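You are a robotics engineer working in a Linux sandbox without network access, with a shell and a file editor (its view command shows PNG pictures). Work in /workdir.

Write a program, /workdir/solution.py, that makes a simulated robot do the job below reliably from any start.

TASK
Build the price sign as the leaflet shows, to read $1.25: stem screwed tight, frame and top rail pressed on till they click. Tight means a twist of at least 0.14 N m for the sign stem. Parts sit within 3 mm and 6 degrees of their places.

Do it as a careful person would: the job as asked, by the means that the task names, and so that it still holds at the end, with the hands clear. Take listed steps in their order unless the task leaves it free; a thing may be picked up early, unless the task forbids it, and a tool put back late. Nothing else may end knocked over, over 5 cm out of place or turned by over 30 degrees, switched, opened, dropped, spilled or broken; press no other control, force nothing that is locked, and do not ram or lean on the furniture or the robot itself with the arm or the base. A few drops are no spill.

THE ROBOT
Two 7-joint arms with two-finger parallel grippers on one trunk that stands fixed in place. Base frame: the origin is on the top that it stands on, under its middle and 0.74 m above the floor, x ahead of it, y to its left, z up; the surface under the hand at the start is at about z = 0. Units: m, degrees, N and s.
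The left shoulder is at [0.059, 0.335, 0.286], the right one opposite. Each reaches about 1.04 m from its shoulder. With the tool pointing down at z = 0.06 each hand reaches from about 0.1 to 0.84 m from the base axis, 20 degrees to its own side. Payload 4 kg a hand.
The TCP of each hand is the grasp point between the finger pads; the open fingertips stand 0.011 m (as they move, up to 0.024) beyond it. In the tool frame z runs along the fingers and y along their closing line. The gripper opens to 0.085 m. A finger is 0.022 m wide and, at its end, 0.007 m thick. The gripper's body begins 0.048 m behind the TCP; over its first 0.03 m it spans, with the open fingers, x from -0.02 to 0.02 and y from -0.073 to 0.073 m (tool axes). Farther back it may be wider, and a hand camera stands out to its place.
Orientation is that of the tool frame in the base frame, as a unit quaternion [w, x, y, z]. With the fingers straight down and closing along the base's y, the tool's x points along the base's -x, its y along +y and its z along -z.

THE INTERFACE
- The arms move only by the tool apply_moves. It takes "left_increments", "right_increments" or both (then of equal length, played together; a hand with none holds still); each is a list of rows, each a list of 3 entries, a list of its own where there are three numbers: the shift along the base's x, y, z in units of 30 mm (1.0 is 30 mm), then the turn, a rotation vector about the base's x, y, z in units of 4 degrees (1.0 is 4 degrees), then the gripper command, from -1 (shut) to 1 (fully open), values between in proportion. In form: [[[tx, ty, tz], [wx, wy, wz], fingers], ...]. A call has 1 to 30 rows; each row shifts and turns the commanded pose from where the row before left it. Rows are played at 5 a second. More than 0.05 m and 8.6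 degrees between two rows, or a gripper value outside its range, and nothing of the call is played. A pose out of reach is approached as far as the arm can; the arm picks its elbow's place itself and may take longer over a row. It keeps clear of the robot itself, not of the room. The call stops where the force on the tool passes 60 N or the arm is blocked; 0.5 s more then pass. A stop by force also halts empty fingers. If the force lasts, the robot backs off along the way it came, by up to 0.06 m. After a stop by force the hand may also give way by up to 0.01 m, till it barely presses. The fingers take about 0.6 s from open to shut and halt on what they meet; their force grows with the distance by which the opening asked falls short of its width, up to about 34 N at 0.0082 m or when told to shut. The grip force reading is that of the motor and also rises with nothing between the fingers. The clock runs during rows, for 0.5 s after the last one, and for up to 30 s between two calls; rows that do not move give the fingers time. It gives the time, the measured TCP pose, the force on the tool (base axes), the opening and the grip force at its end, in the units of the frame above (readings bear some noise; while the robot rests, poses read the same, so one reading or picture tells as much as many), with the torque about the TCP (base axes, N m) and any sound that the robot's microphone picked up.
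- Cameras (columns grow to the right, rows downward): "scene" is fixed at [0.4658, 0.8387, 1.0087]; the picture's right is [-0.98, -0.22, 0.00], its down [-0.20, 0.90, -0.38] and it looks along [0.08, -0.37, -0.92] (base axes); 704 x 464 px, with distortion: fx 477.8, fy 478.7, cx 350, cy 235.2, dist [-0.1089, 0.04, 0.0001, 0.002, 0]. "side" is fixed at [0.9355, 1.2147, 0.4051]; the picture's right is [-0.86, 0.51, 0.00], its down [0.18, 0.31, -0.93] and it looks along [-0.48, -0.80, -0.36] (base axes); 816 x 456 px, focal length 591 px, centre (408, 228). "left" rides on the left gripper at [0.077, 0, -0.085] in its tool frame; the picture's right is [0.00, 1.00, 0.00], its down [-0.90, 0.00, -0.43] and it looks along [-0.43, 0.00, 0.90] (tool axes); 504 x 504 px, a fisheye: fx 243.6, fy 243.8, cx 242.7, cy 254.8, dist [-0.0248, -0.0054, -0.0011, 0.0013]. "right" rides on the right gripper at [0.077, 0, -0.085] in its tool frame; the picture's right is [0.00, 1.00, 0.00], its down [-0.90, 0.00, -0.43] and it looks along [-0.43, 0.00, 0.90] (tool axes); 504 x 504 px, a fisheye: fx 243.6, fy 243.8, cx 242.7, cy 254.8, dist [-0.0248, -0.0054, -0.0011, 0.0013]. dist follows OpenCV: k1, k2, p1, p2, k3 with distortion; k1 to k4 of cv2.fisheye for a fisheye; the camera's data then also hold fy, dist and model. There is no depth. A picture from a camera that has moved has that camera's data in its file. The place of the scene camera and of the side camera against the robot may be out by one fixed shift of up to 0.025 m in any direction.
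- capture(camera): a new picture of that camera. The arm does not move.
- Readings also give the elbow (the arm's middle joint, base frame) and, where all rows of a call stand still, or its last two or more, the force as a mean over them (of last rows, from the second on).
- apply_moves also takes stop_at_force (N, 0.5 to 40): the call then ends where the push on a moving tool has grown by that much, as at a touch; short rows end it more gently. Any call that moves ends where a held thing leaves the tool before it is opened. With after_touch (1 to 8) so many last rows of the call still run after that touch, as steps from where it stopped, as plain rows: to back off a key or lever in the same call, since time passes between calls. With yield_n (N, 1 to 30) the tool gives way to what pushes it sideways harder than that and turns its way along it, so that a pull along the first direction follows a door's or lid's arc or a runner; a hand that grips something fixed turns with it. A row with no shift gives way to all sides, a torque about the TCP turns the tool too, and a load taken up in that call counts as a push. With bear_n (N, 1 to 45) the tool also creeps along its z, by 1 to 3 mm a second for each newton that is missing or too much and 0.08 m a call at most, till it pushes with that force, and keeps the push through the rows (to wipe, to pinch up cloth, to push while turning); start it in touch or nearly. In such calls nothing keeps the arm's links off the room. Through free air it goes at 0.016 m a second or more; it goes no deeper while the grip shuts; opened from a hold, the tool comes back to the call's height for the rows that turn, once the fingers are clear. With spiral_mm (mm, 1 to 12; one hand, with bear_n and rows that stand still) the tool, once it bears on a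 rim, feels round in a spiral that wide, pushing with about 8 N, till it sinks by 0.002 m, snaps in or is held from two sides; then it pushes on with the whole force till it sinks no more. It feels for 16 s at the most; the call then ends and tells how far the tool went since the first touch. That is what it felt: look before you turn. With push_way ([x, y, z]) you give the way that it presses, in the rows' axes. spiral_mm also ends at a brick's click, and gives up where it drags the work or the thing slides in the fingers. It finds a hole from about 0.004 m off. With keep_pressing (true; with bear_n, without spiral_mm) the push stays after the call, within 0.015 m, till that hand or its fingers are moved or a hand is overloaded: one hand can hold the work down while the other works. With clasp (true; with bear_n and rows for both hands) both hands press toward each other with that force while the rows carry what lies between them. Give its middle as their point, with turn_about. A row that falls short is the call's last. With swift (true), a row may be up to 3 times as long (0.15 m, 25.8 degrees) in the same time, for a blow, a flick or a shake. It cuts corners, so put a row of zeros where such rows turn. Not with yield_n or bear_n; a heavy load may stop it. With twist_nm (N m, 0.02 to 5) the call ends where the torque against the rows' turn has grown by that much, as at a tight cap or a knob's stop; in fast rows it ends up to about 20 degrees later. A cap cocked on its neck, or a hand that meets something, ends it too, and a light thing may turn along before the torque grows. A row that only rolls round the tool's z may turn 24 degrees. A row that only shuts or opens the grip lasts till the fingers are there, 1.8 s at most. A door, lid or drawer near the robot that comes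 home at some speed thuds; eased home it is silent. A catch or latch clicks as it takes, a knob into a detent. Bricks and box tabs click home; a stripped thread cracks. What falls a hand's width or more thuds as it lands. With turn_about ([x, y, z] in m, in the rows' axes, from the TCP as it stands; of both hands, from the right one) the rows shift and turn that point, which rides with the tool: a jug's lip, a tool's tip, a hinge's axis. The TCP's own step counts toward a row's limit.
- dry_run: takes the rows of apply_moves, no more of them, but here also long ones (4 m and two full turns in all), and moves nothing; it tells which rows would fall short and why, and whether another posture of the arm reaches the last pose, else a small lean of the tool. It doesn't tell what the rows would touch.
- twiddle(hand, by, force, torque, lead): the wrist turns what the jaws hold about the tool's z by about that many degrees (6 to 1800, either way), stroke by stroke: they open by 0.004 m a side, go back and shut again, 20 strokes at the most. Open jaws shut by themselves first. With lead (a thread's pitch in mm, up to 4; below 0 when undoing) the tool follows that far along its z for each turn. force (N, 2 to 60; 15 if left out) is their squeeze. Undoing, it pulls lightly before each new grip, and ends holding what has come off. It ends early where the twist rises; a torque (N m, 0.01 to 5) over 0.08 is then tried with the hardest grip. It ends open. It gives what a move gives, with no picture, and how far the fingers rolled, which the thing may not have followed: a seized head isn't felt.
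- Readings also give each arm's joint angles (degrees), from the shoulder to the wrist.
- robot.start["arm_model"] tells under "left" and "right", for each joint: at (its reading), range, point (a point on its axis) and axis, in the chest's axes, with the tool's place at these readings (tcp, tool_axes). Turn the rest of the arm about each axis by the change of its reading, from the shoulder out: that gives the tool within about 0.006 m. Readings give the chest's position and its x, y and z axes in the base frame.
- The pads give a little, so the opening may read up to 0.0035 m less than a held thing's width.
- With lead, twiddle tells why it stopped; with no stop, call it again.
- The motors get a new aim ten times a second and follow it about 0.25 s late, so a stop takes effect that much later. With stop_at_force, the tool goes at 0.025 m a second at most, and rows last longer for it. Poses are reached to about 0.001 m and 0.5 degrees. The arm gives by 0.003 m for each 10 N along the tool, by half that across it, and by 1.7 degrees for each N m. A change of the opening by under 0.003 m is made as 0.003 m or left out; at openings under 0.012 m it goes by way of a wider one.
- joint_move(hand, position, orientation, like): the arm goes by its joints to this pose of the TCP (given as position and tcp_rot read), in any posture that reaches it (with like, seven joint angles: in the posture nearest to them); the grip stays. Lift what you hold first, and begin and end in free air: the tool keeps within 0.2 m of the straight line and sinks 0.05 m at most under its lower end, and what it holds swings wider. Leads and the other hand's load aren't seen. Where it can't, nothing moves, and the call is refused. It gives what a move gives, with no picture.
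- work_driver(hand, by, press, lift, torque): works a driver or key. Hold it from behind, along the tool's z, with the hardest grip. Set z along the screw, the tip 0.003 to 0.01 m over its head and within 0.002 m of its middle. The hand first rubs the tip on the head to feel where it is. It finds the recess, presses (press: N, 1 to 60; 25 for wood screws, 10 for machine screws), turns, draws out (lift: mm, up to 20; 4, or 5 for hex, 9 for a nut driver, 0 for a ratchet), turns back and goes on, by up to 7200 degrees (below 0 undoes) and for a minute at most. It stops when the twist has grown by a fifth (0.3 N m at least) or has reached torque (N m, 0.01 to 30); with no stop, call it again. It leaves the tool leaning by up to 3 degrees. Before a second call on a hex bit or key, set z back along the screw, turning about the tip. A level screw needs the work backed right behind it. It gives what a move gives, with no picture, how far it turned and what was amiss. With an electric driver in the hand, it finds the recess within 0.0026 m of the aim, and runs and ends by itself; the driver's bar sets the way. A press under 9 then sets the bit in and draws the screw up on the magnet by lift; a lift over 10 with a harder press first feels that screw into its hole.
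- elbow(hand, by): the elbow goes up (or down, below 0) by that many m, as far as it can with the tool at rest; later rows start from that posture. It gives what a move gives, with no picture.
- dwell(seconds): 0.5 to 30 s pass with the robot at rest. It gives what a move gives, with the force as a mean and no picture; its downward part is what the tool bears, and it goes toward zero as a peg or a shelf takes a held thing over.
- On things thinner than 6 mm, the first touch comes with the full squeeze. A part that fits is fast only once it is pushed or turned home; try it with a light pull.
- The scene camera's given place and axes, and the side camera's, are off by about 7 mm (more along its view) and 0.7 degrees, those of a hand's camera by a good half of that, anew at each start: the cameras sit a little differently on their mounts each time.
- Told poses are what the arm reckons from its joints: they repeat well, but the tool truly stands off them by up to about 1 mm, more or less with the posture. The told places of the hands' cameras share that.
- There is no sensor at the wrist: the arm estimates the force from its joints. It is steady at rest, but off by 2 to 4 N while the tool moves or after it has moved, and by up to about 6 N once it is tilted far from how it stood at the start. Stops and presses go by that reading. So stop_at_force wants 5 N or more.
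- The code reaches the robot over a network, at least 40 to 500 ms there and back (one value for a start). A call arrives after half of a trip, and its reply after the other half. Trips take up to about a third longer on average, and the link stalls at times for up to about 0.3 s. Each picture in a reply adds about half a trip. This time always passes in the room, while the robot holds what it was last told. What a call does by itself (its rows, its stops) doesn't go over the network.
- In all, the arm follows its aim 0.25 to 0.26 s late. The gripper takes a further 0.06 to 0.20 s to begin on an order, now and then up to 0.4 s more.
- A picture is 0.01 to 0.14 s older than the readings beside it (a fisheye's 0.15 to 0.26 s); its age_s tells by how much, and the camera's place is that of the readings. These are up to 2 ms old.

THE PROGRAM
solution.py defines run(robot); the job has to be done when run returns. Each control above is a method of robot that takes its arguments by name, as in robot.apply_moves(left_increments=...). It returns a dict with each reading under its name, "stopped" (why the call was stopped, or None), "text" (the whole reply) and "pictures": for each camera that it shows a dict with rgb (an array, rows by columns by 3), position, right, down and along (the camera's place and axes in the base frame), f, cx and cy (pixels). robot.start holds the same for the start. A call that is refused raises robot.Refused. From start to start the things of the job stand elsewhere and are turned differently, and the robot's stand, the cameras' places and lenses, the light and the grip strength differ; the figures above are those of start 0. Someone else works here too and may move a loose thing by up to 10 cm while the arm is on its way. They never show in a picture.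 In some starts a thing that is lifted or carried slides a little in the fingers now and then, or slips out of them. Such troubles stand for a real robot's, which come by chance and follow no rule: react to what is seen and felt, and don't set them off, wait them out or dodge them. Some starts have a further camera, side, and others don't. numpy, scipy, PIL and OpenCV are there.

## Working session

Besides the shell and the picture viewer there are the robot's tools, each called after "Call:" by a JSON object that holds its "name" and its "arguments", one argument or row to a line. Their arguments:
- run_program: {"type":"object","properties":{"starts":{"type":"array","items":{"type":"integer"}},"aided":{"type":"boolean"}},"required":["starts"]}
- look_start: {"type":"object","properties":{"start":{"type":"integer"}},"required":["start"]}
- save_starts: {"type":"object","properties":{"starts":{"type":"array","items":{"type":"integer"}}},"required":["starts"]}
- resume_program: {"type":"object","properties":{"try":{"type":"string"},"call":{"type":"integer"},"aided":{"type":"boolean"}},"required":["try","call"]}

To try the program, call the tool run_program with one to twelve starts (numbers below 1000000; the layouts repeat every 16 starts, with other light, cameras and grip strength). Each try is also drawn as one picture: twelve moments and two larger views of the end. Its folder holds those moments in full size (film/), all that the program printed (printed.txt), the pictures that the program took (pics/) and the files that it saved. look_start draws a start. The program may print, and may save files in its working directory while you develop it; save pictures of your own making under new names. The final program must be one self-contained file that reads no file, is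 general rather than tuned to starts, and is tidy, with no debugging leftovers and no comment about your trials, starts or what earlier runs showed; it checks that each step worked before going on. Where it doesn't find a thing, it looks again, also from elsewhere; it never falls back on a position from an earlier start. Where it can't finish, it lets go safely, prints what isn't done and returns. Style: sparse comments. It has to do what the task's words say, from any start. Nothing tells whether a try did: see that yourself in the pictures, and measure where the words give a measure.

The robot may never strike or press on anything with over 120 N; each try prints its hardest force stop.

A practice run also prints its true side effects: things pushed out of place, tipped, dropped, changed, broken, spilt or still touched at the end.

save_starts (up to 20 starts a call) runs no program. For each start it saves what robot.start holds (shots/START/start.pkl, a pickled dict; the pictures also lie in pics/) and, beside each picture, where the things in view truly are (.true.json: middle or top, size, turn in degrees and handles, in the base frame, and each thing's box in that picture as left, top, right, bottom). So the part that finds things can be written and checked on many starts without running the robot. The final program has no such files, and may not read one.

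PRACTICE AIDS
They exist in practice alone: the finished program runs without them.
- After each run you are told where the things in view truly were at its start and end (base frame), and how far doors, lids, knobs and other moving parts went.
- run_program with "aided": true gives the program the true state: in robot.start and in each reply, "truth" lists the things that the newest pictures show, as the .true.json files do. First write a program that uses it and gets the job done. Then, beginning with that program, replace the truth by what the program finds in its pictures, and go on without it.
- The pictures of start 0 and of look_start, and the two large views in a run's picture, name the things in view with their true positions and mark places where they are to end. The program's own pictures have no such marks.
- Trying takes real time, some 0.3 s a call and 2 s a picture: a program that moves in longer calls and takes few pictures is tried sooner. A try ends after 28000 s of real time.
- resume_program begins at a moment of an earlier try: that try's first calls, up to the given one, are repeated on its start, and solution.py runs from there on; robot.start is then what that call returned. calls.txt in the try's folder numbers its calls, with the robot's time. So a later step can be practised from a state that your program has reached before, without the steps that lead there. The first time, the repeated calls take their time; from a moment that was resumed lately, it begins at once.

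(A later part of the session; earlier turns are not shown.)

```bash
cd /workdir; cat src/f_cell.py src/h_job.py
```

```text
# ---------------------------------------------------------------- the workplace

FACING = turn(z=-135)  # how a thing stands that faces the bench's front
SURROUNDINGS = [BENCH_TOP] + [Body(Shape([solid]), BENCH) for solid in (
    box(2400, (-500, -400), (0, 1200)), box((-900, -420), (-480, 140), (0, 130)), box((400, 900), (-480, 140), (0, 170)))]
UNSEEN = Body(Shape([box(900, (-400, -130), (0, 275)), box(900, (-130, 140), (0, 200))]), BENCH)
WORK_AREA = np.array([(-0.42, -0.44, 0), (0.40, 0.14, 0.27)])
SURVEY = (((-250, 120, 400), (-160, -50)), ((-190, -110, 440), (-160, -30)), ((110, -70, 440), (150, -30)),
          ((210, 130, 390), (150, -50)), ((-30, 230, 360), (-20, -60)))
LENGTHWISE = np.array([(x, 0, 0, 0, 0, 0) for x in range(-100, 101, 2)])
SLIDES = np.r_[[(x, 0, z, 0, a, 0) for x in range(-20, 21, 2) for z in range(-16, 27, 2) for a in range(-24, 25, 3)], LENGTHWISE]
ON_THE_LEVEL = np.array([1, 1, 0, 0, 0, 1])


class Cell:
    """The robot, the things on its bench, and the looking that keeps track of them."""

    def __init__(self, robot):
        self.robot, self.reply = robot, dict(robot.start)
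        self.left = Hand(self, "left", (0.38, 0.6, 0.3), (0.38, 0.335, 0.376), [0, 2, 0, 88, 0, 90, 0], stride=29, roll=125)
        self.right = Hand(self, "right", (0.3, -0.04, 0.3), (0.3, -0.04, 0.3), [80, 11, 36, 98, -6, 73, -44], stride=6, roll=80)
        self.hands = self.left, self.right
        self.leaflet, self.foot = Thing("leaflet", Kind(LEAFLET), None, FACING), Thing("foot", Kind(FOOT))
        self.numeral_block = Thing("numeral block", Kind(NUMERAL_BLOCK, [UP]), None, FACING)
        self.fitting_block = Thing("fitting block", Kind(FITTING_BLOCK, [UP]), None, FACING)
        self.frame = Thing("frame", FRAME_KIND, self.fitting_block, FACING @ FRAME_IN_BLOCK)
        self.flash = Thing("flash", FLASH_KIND, self.fitting_block, FACING @ FLASH_IN_BLOCK)
        self.tiles = [Thing("tile", TILE_KIND, self.numeral_block, FACING @ slot) for slot in BLOCK_SLOTS]
        self.rail, self.stem = Thing("rail", RAIL_KIND), Thing("stem", STEM_KIND)
        self.things = [self.leaflet, self.foot, self.fitting_block, self.frame, self.flash, self.numeral_block,
                       *self.tiles, self.rail, self.stem]
        self.surveys, self.clicked = 0, False

    def call(self, control, **arguments):
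        try:
            reply = getattr(self.robot, control)(**arguments)
        except self.robot.Refused as refusal:
            raise Trouble(f"a call was refused ({refusal})") from None
        self.reply.update(reply)
        self.clicked |= any(sound in str(reply.get("heard")) for sound in ("snap", "click"))
        return reply

    def other(self, hand):
        return self.right if hand is self.left else self.left

    def holder(self, thing):
        return next((hand for hand in self.hands if hand.load is thing), None)

    def standing(self, but=()):
        return [t for t in self.things if not t.lost and t not in but and not self.holder(t)]

    def group(self, root):
        return [root] + [t for t in self.things if t.root is root and t is not root]

    def skyline(self):
        return max([0.11] + [t.heights[1] for t in self.standing([self.leaflet])])

    def obstacles(self, hand):
        other = self.other(hand)
        return [*SURROUNDINGS, *self.standing(), *other.bodies(other.aim), *other.limbs()] + ([UNSEEN] if self.leaflet.lost else [])

    def put(self, root, T):
        change = T @ inv(root.T)
        for thing in self.group(root):
            thing.T = change @ thing.T

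    def match(self, root, views, spread, reaches, unseen=0.0):
        """Fits a thing, with all that sits in it, to the views. Returns the share of its outline that matches."""
        group = self.group(root)
        free = Free(group, np.full(6, spread) if root.askew else spread * ON_THE_LEVEL + (0, 0, 0.5, 0, 0, 0))
        matches = fit(group, views, [free], self.standing(group), reaches)
        if not root.askew:
            free.set(free.value * (1, 1, 0, 1))  # the height only takes up the error in the camera's
        return share(*matches.values(), unseen=unseen)

    def locate(self, root, views, within=2.0):
        """Searches the views for a thing, with all that sits in it, within some distance of its last place."""
        group, before, large = self.group(root), root.T, root is self.leaflet
        shape, last = merged(group), apply(inv(BENCH), root.centre)
        rests = [shift(z=level) @ T for T in root.kind.rests for level in (0, 0.019)[:1 + root.fallen]]
        low, high = np.maximum(WORK_AREA[0], last - within), np.minimum(WORK_AREA[1], last + within)
        high[2] = max(apply(T, shape.corners)[:, 2].max() for T in rests) + 0.012
        if root.fallen:
            high[2] = min(WORK_AREA[1, 2], self.skyline() + shape.radius)
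        cloud = Cloud(views, shape.colour, self.standing(group), BENCH, low, high, 0.01 if large else 0.004)
        yaws = heading(FACING[:3, 0]) + np.array([-1, 1]) * (20 if large else 180)
        options = [(before, root.askew)] * (not root.lost)
        options += [(T, askew) for askew in (False, True)[:1 + root.fallen]
                    for T in search(shape, cloud, rests, askew, yaws, 3 + 2 * root.fallen)]
        found = []
        for T, askew in options:
            for turned in flipped(shape, T, root.kind.flips[:1]):
                root.askew = askew
                self.put(root, turned)
                if root is self.rail:  # its long edges match wherever along them it lies
                    root.T = likeliest(root, views, self.standing(group), nudged(turned, LENGTHWISE))
                matched = self.match(root, views, 6 + 14 * large, (20, 14, 8, 5, 3) if large else (8, 5, 3, 2))
                bulk = max(cloud.score(shape, np.array([T, root.T])))
                afloat = max(0, min(root.clearance(o) for o in [BENCH_TOP, *self.standing(group)]) - 0.004) * askew
                note("candidate", root, askew, bulk, matched - 25 * afloat)  #DEV
                found.append((bulk + matched - 25 * afloat - 0.1 * askew + 0.04 * root.T[:3, 0] @ before[:3, 0], root.T, askew))
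        score, T, root.askew = max(found, key=lambda f: f[0], default=(0, before, False))
        self.put(root, T if score > 0.7 else before)
        self.put(root, moved(root.T, -UP * root.heights[0] * (root.heights[0] < 0.0035)))
        for thing in group:
            thing.lost = bool(score <= 0.7)
        note("located", root, score)  #DEV

    def calibrate(self, views):
        """Finds the left camera's turn from how its views of the same things agree."""
        groups = [self.group(t) for t in (self.foot, self.fitting_block, self.numeral_block) if not t.lost]
        bodies = sum(groups, [])
        for reaches in (4, 3, 2), (2, 2):
            frees = [Free(group, 3 * ON_THE_LEVEL) for group in groups]
            frees.append(Free([self.left.mount], [0.3] * 3 + [0.5] * 3, inv(CAMERA)))
            fit(bodies, views, frees, self.standing(bodies), reaches)
            place_camera_by_fingers(views)

    def survey(self):
        """Looks the bench over, from other places each time, and finds what isn't where it was."""
        views, rng = [], np.random.default_rng(self.surveys)
        for eye, target in SURVEY:
            eye = eye + rng.uniform(-50, 50, 3) * (self.surveys > 0)
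            eye[1] = min(eye[1], 70 if self.left.load else np.inf)
            eyes = [apply(BENCH, eye * (k, 1, 1) * MM) for k in (1, 0.8, 0.6)]
            views.append(self.left.look_from(apply(BENCH, np.r_[target, 0] * MM), eyes))
        self.study([v for v in views if v])

    def study(self, views):
        first, self.surveys = self.surveys == 0, self.surveys + 1
        if first:
            place_camera_by_fingers(views)
        roots = [t for t in self.things if t.root is t and not self.holder(t)]
        for root in roots:
            if not root.lost and self.match(root, views, 3, (4, 3, 2)) < 0.4:
                for thing in self.group(root):
                    thing.lost = True
        for root in roots:
            if first and root is self.rail:
                self.calibrate(views)
            if root.lost:
                self.locate(root, views)
                root.fallen |= root.lost and bool(root.kind.grips) and not first

    def look_at(self, thing, *stations, distance=0.22):
        """Pictures of a thing from about these azimuths and elevations, where little hides it."""
        def hidden(eye):
            sight = apply(thing.T, thing.shape.points[::7]) - eye
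            first = np.min([o.entry(eye, unit(sight)) for o in self.standing([thing])], axis=0)
            return round(3 * np.mean(first < np.linalg.norm(sight, axis=1) - 0.003)) * thing.fallen

        views = []
        for azimuth, elevation in stations:
            eyes = [thing.centre + (distance + d) * direction(azimuth + a, elevation + e)
                    for d in (0, 0.07) for e in (0, 14, -16)[:2 + thing.fallen] for a in (0, 25, -25, 50, -50)]
            views.append(self.left.look_from(thing.centre, sorted(eyes, key=hidden)))
        if not any(views):
            raise Trouble(f"the {thing.name} can't be looked at")
        return [v for v in views if v]

    def follow(self, root, views, witness=None):
        """Corrects a thing's place from new views. If they don't match, it is searched for nearby, also in the witness's view."""
        before, centre, askew = root.T, root.centre, root.askew
        matched = self.match(root, views, 1 if askew else 3, (8, 5, 3, 2), 1.0)
        note("follow", root, matched, *difference(before, root.T))  #DEV
        if matched < 0.4:
            self.put(root, before)
            self.locate(root, views + ([witness.look()] if witness else []), 0.22)
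            if root.lost or np.linalg.norm(root.centre - centre) > 0.004:
                raise Trouble(f"the {root.name} is not where it was seen")
            self.put(root, before)
            root.askew = askew

    def adjust(self, thing, views, play):
        """Fits a thing alone, within its play in its own axes. Returns the share of its outline that matches."""
        before = thing.T  #DEV
        matched = share(fit([thing], views, [Free([thing], play, thing.T)], self.standing(), (4, 3, 2))[thing])
        note("adjust", thing, matched, *difference(before, thing.T))  #DEV
        return matched

    def read(self, thing, views):
        """Reads a tile or the rail, which tells the way round it is and a tile's label."""
        readings = []
        for T, view in itertools.product(flipped(thing.shape, thing.T, thing.kind.flips), views):
            scores = read_tile(view, T) if thing.shape is TILE else {"rail": read_rail(view, T)}
            readings += [(score, label, T) for label, score in scores.items() if thing.label in (None, label)]
        score, label, T = max(readings, key=lambda r: r[0])
        note("read", thing, label, *sorted(r[0] for r in readings)[:-4:-1])  #DEV
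        if score > (0.6 if thing.shape is TILE else 0.4):
            thing.T, thing.label, thing.way_known = T, label, True
            thing.name = f"tile {label}" if thing.shape is TILE else label

    def inspect(self, thing):
        """Takes a close look at a thing before it is picked up."""
        if thing.lost:
            raise Trouble(f"the {thing.name} is not to be seen")
        if thing.seat:
            views = self.look_at(thing, (heading(-thing.T[:3, 1]), 52))
            self.follow(thing.root, views)
            if self.adjust(thing, views, (1, 0.5, 0, 1, 0, 0.5)) < 0.3:
                thing.lose()
                raise Trouble(f"the {thing.name} is not in its place")
        else:
            before, side = thing.T, unit(np.cross(UP, thing.T[:3, 2 * (thing is self.stem)]))
            side = heading(side * np.sign(side @ BENCH[:3, 1]))
            views = self.look_at(thing, *[(side + 90, 55), (side - 90, 55)] * thing.fallen, (side, 50), (side, 84))
            if not thing.fallen:
                self.choose_attitude(thing, views)
            self.locate(thing, views, thing.shape.radius + 0.1)
            if thing.lost:
                raise Trouble(f"the {thing.name} is not where it was seen")
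            if not thing.fallen:
                self.follow(thing, views[-1:])
            if thing.shape in (TILE, RAIL):
                thing.T = min(flipped(thing.shape, thing.T, (X, Y, UP)), key=lambda T: gap(before, T)[1])
                thing.way_known &= gap(before, thing.T)[1] < 40
        if thing.shape in (TILE, RAIL):
            self.read(thing, views)
        else:
            thing.way_known = True

    def choose_attitude(self, thing, views):
        """Finds which way a loose thing rests on the bench."""
        centre, yaw, found = thing.centre, heading(thing.T[:3, 0]), []
        for rest in thing.kind.rests:
            T = turn(z=yaw) @ rest
            for thing.T in flipped(thing.shape, moved(T, (centre - apply(T, thing.shape.centre)) * (1, 1, 0)),
                                   [Y] * (thing.shape in (STEM, FLASH))):
                found.append((self.match(thing, views, 5, (12, 8, 5, 3, 2)), thing.T))
        note("attitude", thing, *[f[0] for f in found])  #DEV
        thing.T = max(found, key=lambda f: f[0])[1]

    def watch_load(self):
        """Takes a picture of the left hand's load with the right hand, from as near the fingers' closing line as it can."""
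        target, closing = self.left.load.centre - UP * 0.02, self.left.T[:3, 1]
        places = [(far, direction(a, e)) for far in (0.22, 0.29, 0.37) for a in range(-200, -60, 12) for e in (16, 30, 48)]
        places = sorted((5 * far - 4 * abs(way @ closing) + abs(way[2] - 0.44), *target + far * way)
                        for far, way in places if abs(way @ closing) > 0.25)
        return self.right.look_from(target, np.array(places)[:, 1:], ((0, -6, 0), (28, 0, 0), (-28, 0, 0)))

    def check_hold(self, own, side, seat):
        """Measures from both hands' views how the left hand's load has slid between the fingers."""
        hand, thing, group, blockers = self.left, self.left.load, self.group(seat.root), self.standing()
        pads, before, views, cameras, found = hand.T @ shift(z=0.012), thing.T, [own], [], []
        own.hiders = []
        if side:
            side.mount = copy.copy(side.mount)
            views, cameras = [own, side], [Free([side.mount], [1.5, 1.5, 2, 0.3, 0.3, 0.4], np.eye(4))]
            fit(group, [side], cameras, [*blockers, thing])
        for thing.T in before, likeliest(thing, views, blockers, nudged(pads, SLIDES) @ inv(pads) @ before):
            lead, free = 0.05 * (thing.T is before), Free([thing], (3, 0.7, 3, 0.5, 3, 0.4), pads)
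            matched = share(fit([thing, *group], views, [free, *cameras], blockers, (5, 3, 2, 2))[thing])
            found.append((matched + lead, difference(pads, thing.T @ inv(before) @ pads)))
            note("hold", thing, found[-1][0], *found[-1][1], "|", *free.doubt[::2], "|", *[v for c in cameras for v in c.value])  #DEV
        matched, slide = max(found, key=lambda f: f[0])
        slide *= (1, 0, 1, 0, 1, 0)
        thing.T = nudged(pads, slide * (matched > 0.5) * ramp(np.linalg.norm(slide), 1, 2.2)) @ inv(pads) @ before
        hand.hold = inv(hand.T) @ thing.T
        note("held", thing)  #DEV


# ---------------------------------------------------------------- the job

TIGHT = 0.2
RAIL_RESTING = shift(z=1.5 * MM) @ RAIL_HOME
STEM_HOMES = [(turn(z=a) @ STEM_ON_STUD, 0) for a in range(0, 360, 15)]
RAIL_HOMES = [(RAIL_RESTING @ turn(z=a), 0) for a in (0, 180)]
FLASH_HOMES = [(FLASH_HOME @ turn(z=a), 0) for a in (0, 180)]
STEM_TURNING = [g for a in range(0, 180, 15) for g in grips(0, 24, 45, direction(a), -UP, (0, 0, 24))]
FRAME_PRESSING = FRAME_KIND.usual[:6]
RAIL_PRESSING = grips(0, 0, 0, Y, -UP, (0, 0, 22), (0, 10, -10))


class Assembly(Handler):
    """The leaflet's steps. Each goes on from wherever an earlier attempt at it left off."""

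    def find_parts(self):
        if not self.surveys:
            place_camera_by_fingers([View(self.robot.start["pictures"]["right"], self.right.width, self.right.mount)])
            self.park()
            self.survey()
        missing = [t.name for t in self.things if t.lost and t.root is t and t is not self.leaflet]
        if missing:
            raise Trouble(f"not found: {', '.join(missing)}")

    def examine(self, thing, within):
        """Looks at the sign, twice if in doubt, and makes sure that a part sits where it is thought to."""
        front = heading(-(self.frame.T if self.frame.root is self.foot else FACING)[:3, 1])
        for station in (front, 28), (front + 30, 18):
            views = self.look_at(thing, station, distance=0.2)
            self.follow(self.foot, views)
            home = thing.T
            matched = self.adjust(thing, views, (2, 0, 4, 0, 2, 0))
            (off, turned), thing.T = gap(home, thing.T), home
            if thing.shape is TILE or thing is self.rail:
                self.read(thing, views)
            upright, thing.T = thing.T[2, 2] > 0 and (thing is self.rail or gap(home, thing.T)[1] < 90), home
            if matched > 0.3 and off < within and turned < 4 and upright:
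                return
        thing.lose()
        raise Trouble(f"the {thing.name} does not sit as it should")

    def fit_stem(self):
        hand, stem = self.left, self.stem
        self.install(stem, self.foot, STEM_HOMES, rim=32 * MM, enough=3 * MM, spiral=4)
        self.examine(stem, 8 * MM)
        self.come_to(stem, self.best(stem, STEM_TURNING))
        level = hand.aim
        for _ in range(6):
            reply = hand.call("twiddle", hand=hand.name, by=720, force=15, torque=TIGHT, lead=1.25)
            note("twiddle", stem, reply["stopped"], reply.get("fingers rolled"))  #DEV
            if "twist" in (reply["stopped"] or "") and abs(reply.get("fingers rolled", 0)) < 30:
                break
        hand.opening = hand.width
        hand.call("elbow", hand=hand.name, by=0.3)
        hand.line(moved(level, -UP * 0.008))
        hand.fingers(0)
        hand.tare = hand.reading("force")[2]
        twist = hand.press(10, [hand.aim @ turn(z=2 * max(k, 0)) for k in range(-2, 11)])["left_moment"][2]
        hand.fingers(0.045)
        twist -= hand.reading("moment")[2]
        note("twist", stem, twist)  #DEV
        hand.line(moved(hand.aim, UP * HOVER))
        if twist < TIGHT:
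            raise Trouble("the stem is not tight")
        stem.T = moved(stem.T, UP * (STEM_HOME - stem.T)[2, 3])

    def frame_homes(self):
        """The frame's homes, facing about the bench's front, with a cost for the room they leave the later steps."""
        frame, rail = self.frame, Body(RAIL, self.frame.T)
        tiles = [next(t for t in self.tiles if t.label == label) for label in PRICE]
        before, homes = {thing: thing.T for thing in [frame, *tiles]}, []
        for yaw in (0, 15, -15, 30, -30):
            frame.T = pose(self.foot.T[:3, 3]) @ FACING @ turn(z=yaw) @ FRAME_HOME
            rail.T = frame.T @ RAIL_HOME
            level = [cost for g, cost in self.setting_grips(self.rail, frame, RAIL_HOMES).items() if abs(g.T[2, 2]) < 0.5]
            costs = [min(level, default=np.inf), self.direct_grip(self.flash, rail, FLASH_HOMES)[0]]
            for tile, home in zip(tiles, TILE_HOMES):
                costs.append(self.direct_grip(tile, frame, [(home, 0)])[0])
                tile.T = frame.T @ home
            note("yaw", frame, yaw, *map(float, costs))  #DEV
            homes.append((inv(self.foot.T) @ frame.T, np.minimum(costs, 9).sum() + abs(yaw) / 20))
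            for thing, T in before.items():
                thing.T = T
            if max(costs) < 3:
                break
        return homes

    def fit_frame(self):
        hand, frame = self.left, self.frame
        if frame.seat is not self.foot:
            self.install(frame, self.foot, self.frame_homes(), rim=92.3 * MM, enough=9 * MM, spiral=4)
        grip = self.best(frame, FRAME_PRESSING)
        self.come_to(frame, grip)
        hand.grip = grip
        hand.fingers(0)
        self.click(28, 42)
        frame.T = self.foot.T @ turn(z=heading((inv(self.foot.T) @ frame.T)[:3, 0])) @ FRAME_HOME
        self.release(hand)
        self.confirm(frame, grip)

    def best(self, thing, grips):
        grip = self.picking(thing, grips)[1]
        if grip is None:
            raise Trouble(f"the {thing.name} can't be got at on the sign")
        return grip

    def click(self, *forces):
        """Presses down, harder each time, till a click is heard."""
        for force in forces:
            self.left.press(force)
            note("press", self.frame, self.clicked, self.left.T[2, 3] / MM)  #DEV
            if self.clicked:
                return

    def confirm(self, thing, grip):
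        """Makes sure that a pressed part has clicked and sits level; one that hasn't clicked is to be put on anew."""
        if not self.clicked:
            thing.missed.append(grip)
            thing.lose()
            raise Trouble(f"the {thing.name} did not click")
        self.examine(thing, 2 * MM)

    def read_tiles(self):
        block = self.numeral_block
        for turned in (0, 180):
            views = self.look_at(block, (heading(-block.T[:3, 1]) + turned, 52), distance=0.26)
            self.follow(block, views)
            for tile in self.tiles:
                if not tile.label:
                    self.read(tile, views)
            labels = [t.label for t in self.tiles]
            if all(labels.count(label) == 1 for label in PRICE):
                return
            for tile in self.tiles:
                if labels.count(tile.label) > 1:
                    tile.label = None
        raise Trouble("the tiles of the price can't be told from the others")

    def fit_tile(self, label):
        tile, home = next(t for t in self.tiles if t.label == label), TILE_HOMES[PRICE.index(label)]
        homes = [(home, 0), (shift(z=28 * MM) @ home, 3)]  # from a grip that doesn't fit in, it slides the last bit
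        self.install(tile, self.frame, homes, rim=74 * MM, enough=10 * MM, post=int(home[0, 3] / 0.06))
        tile.set_in(self.frame, home)
        self.examine(tile, 3 * MM)

    def fit_rail(self):
        hand, rail = self.left, self.rail
        self.install(rail, self.frame, RAIL_HOMES, rim=108 * MM, enough=4 * MM)
        self.examine(rail, 6 * MM)
        grip = self.best(rail, RAIL_PRESSING)
        hand.fingers(0)
        hand.travel(moved(rail.T @ grip.T, UP * 0.045))
        self.follow(self.foot, [hand.look()])
        hand.line(moved(rail.T @ grip.T, UP * 0.008))
        hand.feel(moved(rail.T @ grip.T, -UP * 0.006))
        note("touch", rail, *difference(rail.T @ grip.T, hand.T))  #DEV
        self.click(20, 30, 42)
        hand.line(moved(hand.aim, UP * 0.04))
        rail.T = moved(rail.T, UP * (self.frame.T @ RAIL_HOME - rail.T)[2, 3])
        self.confirm(rail, grip)

    def fit_flash(self):
        self.install(self.flash, self.rail, FLASH_HOMES, rim=22 * MM, enough=6.5 * MM, spiral=3)
        self.examine(self.flash, 3 * MM)

    def attempt(self, step, *arguments):
        for tries in range(16):
            try:
                if tries:
                    self.recover(look=tries % 2 == 0)
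                step(*arguments)
                return True
            except Trouble as trouble:
                print(f"Trouble: {trouble}")
                note("TROUBLE", self.foot, trouble)  #DEV
        return False

    def build(self):
        """Goes through the steps. Returns those that are not done."""
        steps = {"find the parts": (self.find_parts,), "read the tiles": (self.read_tiles,),
                 "screw the stem on": (self.fit_stem,), "press the frame on": (self.fit_frame,),
                 **{f"put tile {label} in": (self.fit_tile, label) for label in PRICE},
                 "press the rail on": (self.fit_rail,), "put the flash in": (self.fit_flash,)}
        for name in list(steps):
            if not self.attempt(*steps[name]):
                break
            del steps[name]
        return list(steps)


def run(robot):
    job = Assembly(robot)
    undone = job.build()
    for hand in job.hands:
        try:
            if hand.load:
                job.put_down(hand)
            hand.travel(hand.waiting)
        except Trouble as trouble:
            print(f"Trouble: {trouble}")
    print("Not done: " + "; ".join(undone) if undone else "The sign is built.")
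```

```bash
cd /workdir; cat src/g_handling.py; cat dev/build.py; sed -n 135,175p src/b_parts.py
```

```text
# ---------------------------------------------------------------- handling parts

LETTING_GO = 0.009
SPOTS = apply(BENCH, [(x, y, 0) for x in np.arange(-0.33, 0.2, 0.04) for y in np.arange(-0.17, 0.06, 0.04)])
MISSES = np.array([(0, 0, 0), (0, 1.3, 0), (1.5, 0, 0), (-1.5, 0, 0), (0, -1.3, 0)]) * MM
MEETINGS = np.array(list(itertools.product((0.36, 0.44, 0.52), (0.14, 0.26, 0.38), (0.2, 0.28))))


def cheapest(options, rough, extra):
    """The least cost and its option; the slow `extra` is worked out only while it can matter."""
    best, least = None, np.inf
    for k in np.argsort(rough)[:800]:
        if rough[k] + 0.1 >= least:
            break
        cost = rough[k] + extra(options[k])
        if cost < least:
            best, least = options[k], cost
    return least, best


def scattered(shape, attitudes, places, along=(1, 1, 1)):
    """Every attitude with the shape's middle at every place."""
    centres = attitudes[:, :3, :3] @ shape.centre + attitudes[:, :3, 3]
    return moved(attitudes, (places[:, None] - centres) * along).reshape(-1, 4, 4)


@functools.lru_cache(None)
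def midair(shape):
    return scattered(shape, pose(R=Rotation.random(900, random_state=0).as_matrix()), MEETINGS)


@functools.lru_cache(500)
def offering(hand, shape, grip):
    """For each pose of a part in midair: the hand's strain with that grip on it, and how far the tool points left."""
    T = midair(shape) @ grip.T
    return hand.reach(T).astype(np.float32), T[:, 1, 2].astype(np.float32)


@functools.lru_cache(None)
def apart(a, b):
    """Whether two hands can have these grips on one thing at a time."""
    return angle(a.T[:3, 2], b.T[:3, 2]) > 65 and all(
        gripper(a.T @ shift(z=-i), a.opening).clearance(gripper(b.T @ shift(z=-j), b.opening), 0.005) > 0.0025
        for i, j in ((0, 0), (0.025, 0), (0, 0.025)))


@functools.lru_cache(None)
def takes(shape, grip):
    """Whether the open fingers get into that grip without touching the part, and both pads then bear on it."""
    body, spots = Body(shape, np.eye(4)), np.mgrid[-10.5:11, 1:2, -25.5:0].reshape(3, -1).T
    pads = [apply(grip.T, spots * (MM, s * (grip.width / 2 - 1.5 * MM), MM) + UP * fingertip(grip.width)) for s in (-1, 1)]
    return (Body(swept_gripper(round(grip.opening, 3), HOVER), grip.T).clearance(body) > 0.5 * MM
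            and all((np.min([s.distance(pad) for s in shape.solids], axis=0) < 0).sum() > 3 for pad in pads))


class Handler(Cell):
    """Picks parts up, changes the grip on them and sets them in."""

    def crowding(self, T, opening, thing):
        """A cost for the want of room on the way to T along the fingers."""
        cost, body = 0.0, Body(swept_gripper(round(opening, 3), HOVER), T)
        for obstacle in [*SURROUNDINGS, *self.standing([thing])]:
            room = body.clearance(obstacle, 0.012)
            if room < -0.2 * MM:
                return np.inf
            cost += 0.6 * (1 - room / 0.012) ** 3
        return cost

    def picking(self, thing, grips, further=lambda grip: 0):
        """The cost of the best of these grips on a thing where it is, with any further cost, and that grip."""
        def extra(grip):
            cost = self.crowding(thing.T @ grip.T, grip.opening, thing)
            return cost + further(grip) if cost < np.inf and (grip.cost < 3 or takes(thing.shape, grip)) else np.inf

        costs = [g.cost + sum(g.width == m.width and angle(g.T[:3, 2], m.T[:3, 2]) < 35 for m in thing.missed) for g in grips]
        return cheapest(grips, self.left.reach(thing.T @ np.array([g.T for g in grips])) + costs, extra)

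    def placing(self, thing, grip, seat, homes):
        """The cost of setting a thing at the best of its homes on the seat with that grip, and that home."""
        if abs(apply(grip.T, UP * fingertip(grip.width))[0]) > 0.03:
            return np.inf, None
        places, costs = zip(*homes)
        return cheapest(places, self.left.reach(seat.T @ np.array(places) @ grip.T) + costs,
                        lambda home: self.crowding(seat.T @ home @ grip.T, grip.width + LETTING_GO, thing))

    def direct_grip(self, thing, seat, homes):
        """The cost of the best grip that both takes the thing from where it is and sets it in, and that grip."""
        grips = thing.kind.grips if thing.seat else [g for g in thing.kind.usual if g.cost < 1 or not thing.askew]
        return self.picking(thing, grips, lambda grip: self.placing(thing, grip, seat, homes)[0])

    def laying(self, thing, grip, onward=()):
        """The cost of laying a thing on the best free spot, where one of the onward grips can take it, and its pose."""
        def above_bench(rest, g):
            return gripper(rest @ g.T, g.opening).heights[0] > -1.5 * MM

        def extra(T):
            if min(Body(thing.shape, T).clearance(o) for o in self.standing([thing])) < 0.02 \
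                    or apply(inv(BENCH) @ T, thing.shape.corners)[:, 1].max() > 0.1:
                return np.inf
            return sum(self.crowding(moved(T, UP * 1.5 * MM) @ g.T, g.opening, thing) for g in [grip, *again[:1]])

        found = [(np.inf, None)]
        for rest in thing.kind.rests:
            again = sorted((g for g in onward if above_bench(rest, g)), key=onward.get) if onward else []
            if above_bench(rest, grip) and (again or not onward):
                poses = scattered(thing.shape, pose(R=rot(np.arange(0, 360, 15)[:, None] * UP)) @ rest, SPOTS, (1, 1, 0))
                rough = sum(self.left.reach(poses @ g.T) for g in [grip, *again[:1]])
                found.append(cheapest(poses, rough + np.linalg.norm(poses[:, :3, 3] - thing.T[:3, 3], axis=1), extra))
        return min(found, key=lambda f: f[0])

    def meeting_strain(self, thing, left, right):
        (a, a_leftward), (b, b_leftward) = offering(self.left, thing.shape, left), offering(self.right, thing.shape, right)
        return np.where(a_leftward < b_leftward - 0.8, a + b, np.inf)

    def meeting(self, thing, left, right):
        """The cost of the best pose of a thing in the air for both hands to have these grips on it, and that pose."""
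        return cheapest(midair(thing.shape), self.meeting_strain(thing, left, right) if apart(left, right) else [],
                        lambda T: np.inf if any(self.crowding(moved(T, -UP * 0.03) @ g.T, OPEN, thing) for g in (left, right)) else 0)

    def relay(self, thing, first, onward):
        """The right hand's best grip to take a thing from the left hand's and give it back for an onward one, or None."""
        ways = [(g, last) for g in thing.kind.usual if apart(first, g) for last in onward]
        strains = [sum(self.meeting_strain(thing, left, g).min() for left in (first, last)) for g, last in ways]

        def extra(k):
            g, last = ways[k]
            return self.meeting(thing, last, g)[0] + self.meeting(thing, first, g)[0] - strains[k] if apart(last, g) else np.inf

        k = cheapest(range(len(ways)), [g.cost + onward[last] + s for (g, last), s in zip(ways, strains)], extra)[1]
        return None if k is None else ways[k][0]

    def shut_on(self, hand, thing, grip):
        """Shuts the fingers on a thing, which they turn and shift till it lies flat between them."""
        hand.fingers(0)
        note("grip", thing, hand.width / MM, *difference(thing.T @ grip.T, hand.T))  #DEV
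        if not max(0.4 * grip.width, grip.width - 4.5 * MM) < hand.width < grip.width + 2.5 * MM:
            hand.fingers(grip.opening)
            hand.line(hand.aim @ shift(z=-HOVER))
            raise Trouble(f"the fingers missed the {thing.name}")
        hand.load, hand.grip, hand.sure = thing, grip, grip.cost < 1 or not thing.askew
        hand.hold = inv(nudged(grip.T, difference(thing.T @ grip.T, hand.T) * (1, 0, 1, 0, 1, 0)))

    def come_to(self, thing, grip):
        """Brings the open fingers round a thing, with a last look at it on the way."""
        hand = self.left
        hand.fingers(grip.opening)
        hand.travel(thing.T @ grip.T @ shift(z=-HOVER))
        self.follow(thing.root, [hand.look()])
        hand.line(thing.T @ grip.T @ shift(z=0.01 - HOVER))
        goal = thing.T @ grip.T @ shift(z=0.5 * MM)
        if hand.feel(goal, 10) > 3 * MM and hand.feel(goal, 10) > 3 * MM:
            hand.line(hand.aim @ shift(z=-0.05))
            raise Trouble(f"something is in the way of the fingers at the {thing.name}")

    def pick(self, thing, grip):
        """Grips a thing and lifts it: straight up, or else sideways out from under what overhangs it."""
        hand = self.left
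        thing.missed += [grip] * (not thing.seat)
        self.come_to(thing, grip)
        self.shut_on(hand, thing, grip)
        thing.seat, thing.askew, thing.missed, thing.refusals, self.clicked = None, False, [], 0, False
        start, obstacles = hand.aim, self.obstacles(hand)

        def room(by):
            return np.array([min(body.clearance(o) for body in hand.bodies(moved(start, by))) for o in obstacles])

        def scraping(way):
            steps = [*np.linspace(0 * UP, way[0], 3)[1:], *np.linspace(way[0], way[1], 6)[1:]]
            headroom = min(room(way[1] + UP * h).min() for h in (0, 0.04, 0.08))
            return sum(300 * np.maximum(0, least - room(by)).sum() for by in steps) + 40 * max(0, 0.015 - headroom)

        least = np.minimum(room(0 * UP), 0.004) - 0.001
        ways = [(UP * 0.02, UP * 0.065)] + [(UP * h, UP * h + 0.08 * aside) for h in (0.02, 0.007) for aside in
                                            [-start[:3, 2]] + [direction(a, 15) for a in range(0, 360, 30)]]
        rough = [0.6 * (k > 0) + np.minimum(hand.strain(moved(start, way[1])) / 5, 5) for k, way in enumerate(ways)]
        way = cheapest(ways, rough, scraping)[1]
        note("lift", thing, *way[1] / MM)  #DEV
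        hand.line(moved(start, way[0]), 0.004)
        hand.line(moved(start, way[1]))

    def drag(self, thing):
        """Draws a thing that can't be gripped to a freer spot, with the fingertips on top of it."""
        hand, others, centre = self.left, self.standing([thing]), thing.centre

        def tightness(way):
            passing = min(Body(thing.shape, moved(thing.T, k * way + UP * MM)).clearance(o)
                          for k in (0.15, 0.3, 0.5, 0.75, 1) for o in others)
            room = min(o.distance(centre + way + UP * np.c_[[0, 0.05, 0.1]], 0.1) for o in others)
            return 300 * max(0, -passing) + 40 * (0.1 - room) + 100 * max(0, apply(inv(BENCH), centre + way)[1] - 0.07)

        ways = [d * direction(a) for a in range(0, 360, 15) for d in (0.03, 0.055, 0.08)]
        ways = sorted(((tightness(way), way) for way in ways), key=lambda w: w[0])[:12]
        rays = unit([(x, y, -0.5) for x in (0, -0.011, 0.011) for y in (0, -0.011, 0.011)])
        spots = [centre + UP * 0.5 + ray * far for ray, far in zip(rays, thing.entry(centre + UP * 0.5, rays)) if far < 1]
        leans = [(0, 0), (25, 0), (0, 25), (0, -25), (0, 45), (0, -45), (0, 60), (0, -60), (40, 0)]
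        options = [(pose(spot, axes(-UP, direction(a)) @ rot([x, y, 0]))
                    @ shift(-0.011 * np.sign(-y), -0.008 * np.sign(x), -fingertip(0)),
                    np.hypot(x, y) / 60 + 30 * np.linalg.norm((spot - centre)[:2]))
                   for spot in spots for a in range(0, 360, 30) for x, y in leans]

        def drawing(T):
            if self.crowding(T, 0, thing) == np.inf:
                return np.inf, None
            return cheapest([way for _, way in ways], [cost + hand.reach(moved(T, way)) for cost, way in ways],
                            lambda way: sum(self.crowding(moved(T, k * way), 0, thing) for k in (0.25, 0.5, 0.75, 1)) / 2)

        T = cheapest([T for T, _ in options], [cost + hand.reach(T) + ways[0][0] for T, cost in options],
                     lambda T: drawing(T)[0] - ways[0][0])[1]
        if T is None:
            raise Trouble(f"the {thing.name} can't be got at where it is")
        way = drawing(T)[1]
        note("drag", thing, *way / MM, *T[:3, 2])  #DEV
        hand.fingers(0)
        hand.travel(T @ shift(z=-HOVER))
        hand.line(moved(T, UP * 0.006))
        hand.feel(moved(T, -UP * 0.006), 6)
        hand.press(7, between(hand.aim, moved(hand.aim, way), 0.005))
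        hand.line(moved(hand.aim, UP * 0.006))
        hand.line(hand.aim @ shift(z=-HOVER))
        thing.T, thing.fallen = moved(thing.T, way), True

    def lay(self, T):
        """Lays the left hand's load on the bench."""
        hand, thing = self.left, self.left.load
        hand.travel(moved(T, UP * 0.05) @ inv(hand.hold))
        hand.feel(moved(T, -UP * 2 * MM) @ inv(hand.hold))
        self.release(hand)
        thing.T = T

    def meet(self, thing, guest, grip):
        """Brings the other hand before the held thing, ready for that grip, and returns its view of it."""
        host = self.other(guest)
        T = self.meeting(thing, *[grip if hand is guest else host.grip for hand in self.hands])[1]
        if T is None:
            raise Trouble(f"the hands can't meet at the {thing.name}")
        guest.fingers(grip.opening)
        if np.linalg.norm(guest.aim[:3, 3] - host.aim[:3, 3]) < 0.2:
            guest.travel(guest.waiting)
        host.travel(T @ host.grip.T)
        guest.travel(T @ grip.T @ shift(z=-HOVER))
        view = guest.look()
        free = Free([thing], (2, 0.5, 3, 0.3, 3, 0.3), host.T @ shift(z=0.012))
        matched = share(fit([thing], [view], [free], (), (12, 8, 5, 3, 2))[thing])
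        note("meet", thing, matched, *free.value)  #DEV
        if matched < 0.4:
            free.set(0)
        return view

    def show(self, thing):
        """Shows the faces of the held thing to the right hand's camera till it is read."""
        hand = self.left
        facing = [Grip(pose(thing.shape.centre + s * Y * 0.1, axes(-s * Y, x)) @ turn(y=25) @ shift(-0.04), 0, OPEN, 0)
                  for s in (1, -1) for x in (X, -X, UP, -UP)]
        for side in sorted((facing[:4], facing[4:]), key=lambda side: side[0].T[:3, 2] @ hand.grip.T[:3, 2]):
            grip = cheapest(side, np.zeros(4), lambda g: self.meeting(thing, hand.grip, g)[0])[1]
            view, before = self.meet(thing, self.right, grip) if grip else hand.look(), thing.T
            self.read(thing, [view])
            change = inv(before) @ thing.T
            hand.hold, hand.grip = hand.hold @ change, hand.grip.at(inv(change) @ hand.grip.T)
            if thing.way_known:
                return
        self.put_down(hand)

    def hand_over(self, thing, taker, grip):
        giver = self.other(taker)
        self.meet(thing, taker, grip)
        goal = thing.T @ grip.T
        taker.line(goal @ shift(z=0.02 - HOVER))
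        if taker.feel(goal, 10) > 3 * MM:
            taker.line(taker.aim @ shift(z=-0.05))
            raise Trouble(f"the {taker.name} hand can't get at the {thing.name}")
        self.shut_on(taker, thing, grip)
        giver.load = None
        giver.fingers(giver.grip.opening)
        giver.line(giver.aim @ shift(z=-HOVER))

    def take(self, thing, seat, homes, may_lay):
        """Picks a thing up; where no grip from there will set it in, it is first brought somewhere handier."""
        grip = thing.way_known and self.direct_grip(thing, seat, homes)[1]
        if grip:
            return self.pick(thing, grip)
        onward, grips, options = self.setting_grips(thing, seat, homes), list(thing.kind.grips), []
        while len(options) < 8 and (grip := self.picking(thing, grips)[1]):
            options.append(grip)
            grips.remove(grip)
        for grip in options if may_lay and thing.way_known and onward else ():
            T = self.laying(thing, grip, onward)[1]
            if T is not None:
                self.pick(thing, grip)
                return self.lay(T)
        for grip in options:
            if self.relay(thing, grip, onward):
                return self.pick(thing, grip)
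        if options:
            self.pick(thing, options[0])
        elif thing.seat:
            raise Trouble(f"the {thing.name} can't be gripped where it is")
        else:
            self.drag(thing)

    def setting_grips(self, thing, seat, homes):
        return {g: cost for g in thing.kind.usual if (cost := g.cost + self.placing(thing, g, seat, homes)[0]) < np.inf}

    def settle(self, thing, seat, homes):
        """Whether a thing has come to rest in one of its homes, as a fallen one may."""
        for home, _ in homes:
            x, y, z, *tilt, yaw = difference(seat.T @ home, thing.T)
            if thing.way_known and not thing.missed and np.hypot(x, y) < 3 and -7 < z < 3 and np.hypot(*tilt) < 6 and abs(yaw) < 8:
                thing.set_in(seat, home @ turn(z=yaw))
        return thing.seat is seat

    def install(self, thing, seat, homes, **lowering):
        """Brings a thing from wherever it is to one of its homes on the seat, by as many changes of grip as it takes."""
        for turns in range(12):
            if thing.seat is seat:
                return
            if not self.holder(thing):
                self.inspect(thing)
                if not self.settle(thing, seat, homes):
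                    self.take(thing, seat, homes, turns < 2)
            elif self.right.load:
                onward = self.setting_grips(thing, seat, homes)
                grip = cheapest(list(onward), list(onward.values()), lambda g: self.meeting(thing, g, self.right.grip)[0])[1]
                if grip:
                    self.hand_over(thing, self.left, grip)
                else:
                    self.put_down(self.right)
            elif not thing.way_known:
                self.show(thing)
            elif self.left.sure and (home := self.placing(thing, self.left.grip, seat, homes)[1]) is not None:
                self.park()
                self.lower(seat, home, **lowering)
            elif thing.refusals < 2 and (grip := self.relay(thing, self.left.grip, self.setting_grips(thing, seat, homes))):
                self.hand_over(thing, self.right, grip)
            else:
                self.put_down(self.left)
        raise Trouble(f"no grip on the {thing.name} will set it in")

    def park(self):
        if gap(self.right.aim, self.right.waiting)[0] > 0.01 and not self.right.load:
            self.right.travel(self.right.waiting)
            if self.right.reading("joint angles")[2] < 25:  # from there the elbow would drift toward the wall
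                self.right.unwind()

    def lower(self, seat, home, rim, enough, spiral=None, post=0):
        """Lowers the load, which meets the seat at the height `rim`, till it is within `enough` of its home, and lets go.

        With a post on one side along the seat's x, the load keeps clear of its top and then slides down along it.
        """
        hand, thing, entry, toward = self.left, self.left.load, rim - home[2, 3], post * MM * X

        def over(height, aside=0):
            return seat.T @ pose(UP * height + aside) @ home @ inv(hand.hold)

        def height():
            return (inv(seat.T) @ thing.T - home)[2, 3]

        def sight():
            side, own = self.right.look() if witness else self.watch_load(), hand.look()
            self.follow(seat.root, [own], side and self.right)
            self.check_hold(own, side, seat)
            return side and self.right

        if seat.lost:
            raise Trouble(f"the {seat.name} is not to be seen")
        top = max(t.heights[1] for t in self.group(seat.root))
        clear, witness = max(top + 0.008 - Body(thing.shape, seat.T @ home).heights[0], entry + 0.025), None
        hand.travel(over(clear + 0.018, -4 * toward))
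        for miss in MISSES[:3 if spiral else None]:
            witness = sight()
            slid, turned = gap(inv(hand.hold), hand.grip.T)
            if slid > 5 * MM or turned > 5:
                hand.grip = hand.grip.at(inv(hand.hold))
                return
            hand.line(over(clear, -4 * toward))
            if hand.feel(over(entry + 0.015, -4 * toward)) < 3 * MM:
                witness = sight()
                hand.line(over(entry + 0.009, miss), gain=0.7)
                hand.line(over(entry + 0.004, miss + toward), gain=0.7)
                note("aim", thing, *difference(seat.T @ shift(z=entry + 0.004) @ home, thing.T))  #DEV
                hand.feel(over(-2 * MM, miss / 2), 6, over(max(entry - 0.006, 0), miss + toward))
                note("felt", thing, *difference(seat.T @ home, thing.T))  #DEV
                if height() > enough and spiral:
                    hand.press(8, spiral_mm=spiral)
                    note("spiralled", thing, *difference(seat.T @ home, thing.T))  #DEV
                if height() < enough:
                    self.follow(seat.root, [hand.look()], witness)
                    thing.set_in(seat, home)
                    self.release(hand)
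                    return self.park()
            hand.line(moved(hand.aim, UP * (clear - height())), 0.006)
        hand.sure, thing.refusals = False, thing.refusals + 1
        raise Trouble(f"the {thing.name} does not go in")

    def release(self, hand):
        hand.load = None
        hand.fingers(hand.grip.width + LETTING_GO)
        hand.line(hand.aim @ shift(z=-0.03), 0.008)
        hand.line(hand.aim @ shift(z=-0.03))

    def put_down(self, hand):
        """Gets rid of the load on a free spot, as gently as the grip allows."""
        thing = hand.load
        T = self.laying(thing, hand.grip)[1] if hand is self.left else None
        if T is not None:
            return self.lay(T)
        attitudes = pose(R=rot(np.arange(0, 360, 15)[:, None] * UP)) @ thing.T
        poses = scattered(thing.shape, attitudes, SPOTS + UP * 0.1) @ inv(hand.hold)
        T = cheapest(poses, hand.reach(poses), lambda T: 100 * (0.03 - min(
            body.clearance(o) for body in hand.bodies(moved(T, -UP * hand.lowest(T))) for o in self.standing())))[1]
        if T is not None:
            hand.travel(T)
        hand.feel(moved(hand.aim, -UP * hand.lowest(hand.aim)))
        self.release(hand)
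        thing.fallen = thing.askew = True

    def recover(self, look):
        """Draws the hands back and, if need be, finds out afresh where everything is."""
        for hand in self.hands:
            hand.unload()
            if hand.clearance(hand.aim) < 0.005 and hand.load:
                hand.feel(moved(hand.aim, UP * 0.06), 15)
            elif hand.clearance(hand.aim) < 0.005:
                hand.fingers(max(hand.opening, hand.width + LETTING_GO * (hand.width > 0.002)))
                hand.feel(hand.aim @ shift(z=-0.04), 15)
        self.park()
        if any(thing.lost for thing in self.things[1:]) or (look and not any(hand.load for hand in self.hands)):
            self.survey()
import sys, glob, re
dev = 'final' not in sys.argv
extra = [a for a in sys.argv[1:] if a.endswith('.py')]
s = ''.join(open(f).read() for f in sorted(glob.glob('/workdir/src/*.py')))
if dev: s += ''.join('\n\n'+open(f).read() for f in extra) + open('/workdir/dev/rec.py').read()
else: s = ''.join(l for l in s.splitlines(True) if not l.rstrip().endswith('#DEV'))
compile(s, 'solution.py', 'exec'); open('/workdir/solution.py', 'w').write(s); print(len(s.splitlines()), 'lines')
            width = size @ closing
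            found += grips(cost + abs(aside) / 60, width, min(width + 12, 85), closing, way, deepest,
                           (0, 15, -15, 30, -30, 45, -45, 60, -60))
    return found


def either(make):
    return make(1) + make(-1)


def flipped(shape, T, about):
    """The pose, and the pose turned over about each of these axes through the shape's middle."""
    return [T] + [T @ pose(shape.centre, rot(180 * axis)) @ pose(-shape.centre) for axis in about]


class Kind:
    """A part's shape, the turns that leave it alike to the eye, its ways of lying, and its usual and rare grips."""

    def __init__(self, shape, flips=(), tips=(0,), usual=(), rare=()):
        self.shape, self.flips, self.usual, self.grips = shape, flips, usual, [*usual, *rare]
        self.rests = [moved(T, -UP * apply(T, shape.corners)[:, 2].min()) for T in [turn(x=a) for a in tips]]


STEM_KIND = Kind(STEM, [Y], (-90, 0), grips(0, 24, 45, X, Y, (0, 10.5, 28), (-40, -30, -50, -10, 15, 35))
                 + [g for a in range(0, 180, 30) for g in grips(0, 24, 45, direction(a), -UP, (0, 0, 28))],
                 [g.at(turn(z=a) @ g.T) for a in range(0, 180, 30) for g in all_round(3, X, 24, 24, (0, 56))])
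FRAME_KIND = Kind(FRAME, [UP], (93.3, -93.3), grips(0, 11.5, 32, Y, -UP, (0, 0, 41), (0, 12, -12, 24, -24))
                  + either(lambda s: either(lambda t: grips(2, 54, 72, UP, s * Y, (t * 45.5, s * 4, 47), (0, 20, -20))))
                  + either(lambda s: grips(2, 24, 45, X, s * Y, (0, s * 10, 7), (0, s * 25)))
                  + either(lambda s: grips(3, 11.5, 36, Y, s * X, (s * -76, 0, 45), (0, 25, -25))),
                  all_round(3, Y, 201, 11.5, (20, 28)) + all_round(3, X, 24, 20, (0, 20)) + all_round(3, Y, 10, 11.5, (28, 74))
                  + either(lambda s: all_round(3, UP, sorted((s * 40, s * 51)), 11.5, (20, 74))
                           + all_round(3, Y, sorted((s * 40, s * 51)), 11.5, (28, 74))
                           + all_round(4, Y, sorted((s * 89.5, s * 100.5)), 11.5, (20, 98))
                           + all_round(4, X, sorted((s * 89.5, s * 100.5)), 11.5, (76, 98))))
TILE_KIND = Kind(TILE, [X, Y, UP], (90, -90), grips(0, 4, 20, Y, -UP, (0, 0, 48), (0, 15, -15, 30, -30))
                 + grips(2, 4, 26, Y, UP, (0, 0, 22), (0, 25, -25, 45, -45))
                 + either(lambda s: grips(2, 4, 26, Y, s * X, (0, 0, 13), (0, s * -25)))
                 + either(lambda s: [g for z in (13, 33, 53)
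                                     for g in grips(2, 40, 50, X, s * Y, (0, s * 1.7, z), (0, 20, -20))])
                 + either(lambda s: grips(3, 66, 76, UP, s * Y, (0, s * 1.7, 33), (0, 15, -15))),
```

```bash
cd /workdir; for r in 024_start32 024_start33 024_start46; do echo == $r; grep -n -B8 -A8 "TROUBLE" runs/$r/notes.txt | cut -c1-200 | head -60; done; grep -c UNWIND runs/024*/notes.txt
```

```text
== 024_start32
51-#21 candidate stem: False 0.38 0.20
52-#21 candidate stem: False 0.39 0.33
53-#21 located stem: 1.24 ERR 0.6 -1.2 0.0 y-0.3
54-#21 follow stem: 0.59 -0.13 0.00 -0.01 0.00 0.20 0.00 ERR 0.5 -1.2 0.0 y-0.5
55-#24 follow stem: 0.14 -7.22 0.00 0.21 0.00 2.48 0.00 ERR 48.1 49.2 0.0 y-82.0
56-#24 candidate stem: False 0.00 0.09
57-#24 candidate stem: False 0.00 0.00
58-#24 located stem: 0.13 ERR 53.5 47.8 0.0 y-79.5
59:#24 TROUBLE foot: the stem is not where it was seen ERR -0.2 -0.3 0.0 y3.8
60-#34 candidate stem: False 0.75 0.39
61-#34 candidate stem: False 0.75 0.42
62-#34 candidate stem: False 0.63 0.34
63-#34 candidate stem: False 0.64 0.38
64-#34 candidate stem: False 0.74 0.38
65-#34 candidate stem: False 0.70 0.44
66-#34 located stem: 1.18 ERR 1.2 -0.0 0.0 y-89.6
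67-#38 attitude stem: 0.64 0.41 0.27 0.17 ERR 3.1 0.8 24.0 y0.4
== 024_start33
51-#21 candidate stem: False 0.51 0.35
52-#21 candidate stem: False 0.49 0.27
53-#21 located stem: 1.35 ERR -0.4 0.9 0.0 y0.3
54-#21 follow stem: 0.77 -0.04 0.00 -0.11 -0.00 -0.10 0.00 ERR -0.5 0.9 0.0 y0.4
55-#24 follow stem: 0.06 0.04 0.00 -0.00 0.00 0.02 -0.00 ERR -53.5 -70.2 0.0 y82.4
56-#24 candidate stem: False -0.02 0.01
57-#24 candidate stem: False -0.02 0.08
58-#24 located stem: 0.04 ERR -53.5 -70.1 0.0 y82.4
59:#24 TROUBLE foot: the stem is not where it was seen ERR -1.0 0.8 0.0 y-39.0
60-#35 candidate stem: False 0.70 0.33
61-#35 candidate stem: False 0.70 0.29
62-#35 candidate stem: False 0.66 0.28
63-#35 candidate stem: False 0.66 0.29
64-#35 candidate stem: False 0.63 0.31
65-#35 candidate stem: False 0.66 0.33
66-#35 located stem: 1.03 ERR 0.7 0.4 0.0 y-87.7
67-#39 attitude stem: 0.71 0.58 0.30 0.25 ERR -3.1 -0.4 24.0 y2.3
== 024_start46
69-#47 follow foot: 1.00 -2.97 0.65 0.00 0.00 0.00 -0.12 ERR -0.1 -0.9 0.0 y30.1
70-#58 follow foot: 0.91 -0.81 0.62 0.00 0.00 0.00 0.10 ERR -0.5 0.0 0.0 y30.2
71-#58 adjust stem: 0.66 -0.10 0.00 0.36 0.00 0.21 0.00 ERR -0.5 0.0 0.4 y-88.8
72-#61 follow foot: 0.89 0.32 0.25 0.00 0.00 0.00 0.11 ERR -0.1 0.1 0.0 y30.3
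73-#64 twiddle stem: None 720.00
74-#65 twiddle stem: the twist at the wrist rose to the torque asked for 685.00
75-#66 twiddle stem: the twist at the wrist rose to the torque asked for 2.00
76-#72 twist stem: 0.15
77:#73 TROUBLE foot: the stem is not tight ERR -0.1 0.1 0.0 y30.3
78-#76 follow foot: 0.82 -0.26 0.15 0.00 0.00 0.00 0.09 ERR -0.2 0.4 0.0 y31.4
79-#76 adjust stem: 0.68 -0.08 -0.00 -4.73 0.00 0.26 -0.00 ERR -0.3 0.3 0.3 y-87.6
80-#79 follow foot: 0.79 -0.05 -0.03 0.00 0.00 0.00 0.08 ERR -0.3 0.3 0.0 y31.5
81-#82 twiddle stem: the twist at the wrist rose to the torque asked for 2.00
82-#88 twist stem: 0.38
83-#89 yaw frame: 0 0.49 0.50 0.95 1.51 0.96 0.53 ERR -131.3 -191.7 70.3 y-2.0
84-#91 follow fitting block: 0.95 0.46 1.02 0.00 0.00 0.00 -0.03 ERR 0.9 0.3 -0.5 y-0.1
85-#91 adjust frame: 0.97 -0.02 -0.53 0.00 -0.35 -0.00 0.02 ERR -0.0 0.1 -0.0 y-0.0
runs/024_start32/notes.txt:2
runs/024_start33/notes.txt:2
runs/024_start34/notes.txt:1
runs/024_start35/notes.txt:1
runs/024_start40/notes.txt:2
runs/024_start42/notes.txt:3
runs/024_start43/notes.txt:2
runs/024_start46/notes.txt:0
runs/024_start47/notes.txt:2
runs/024_start54/notes.txt:2
```

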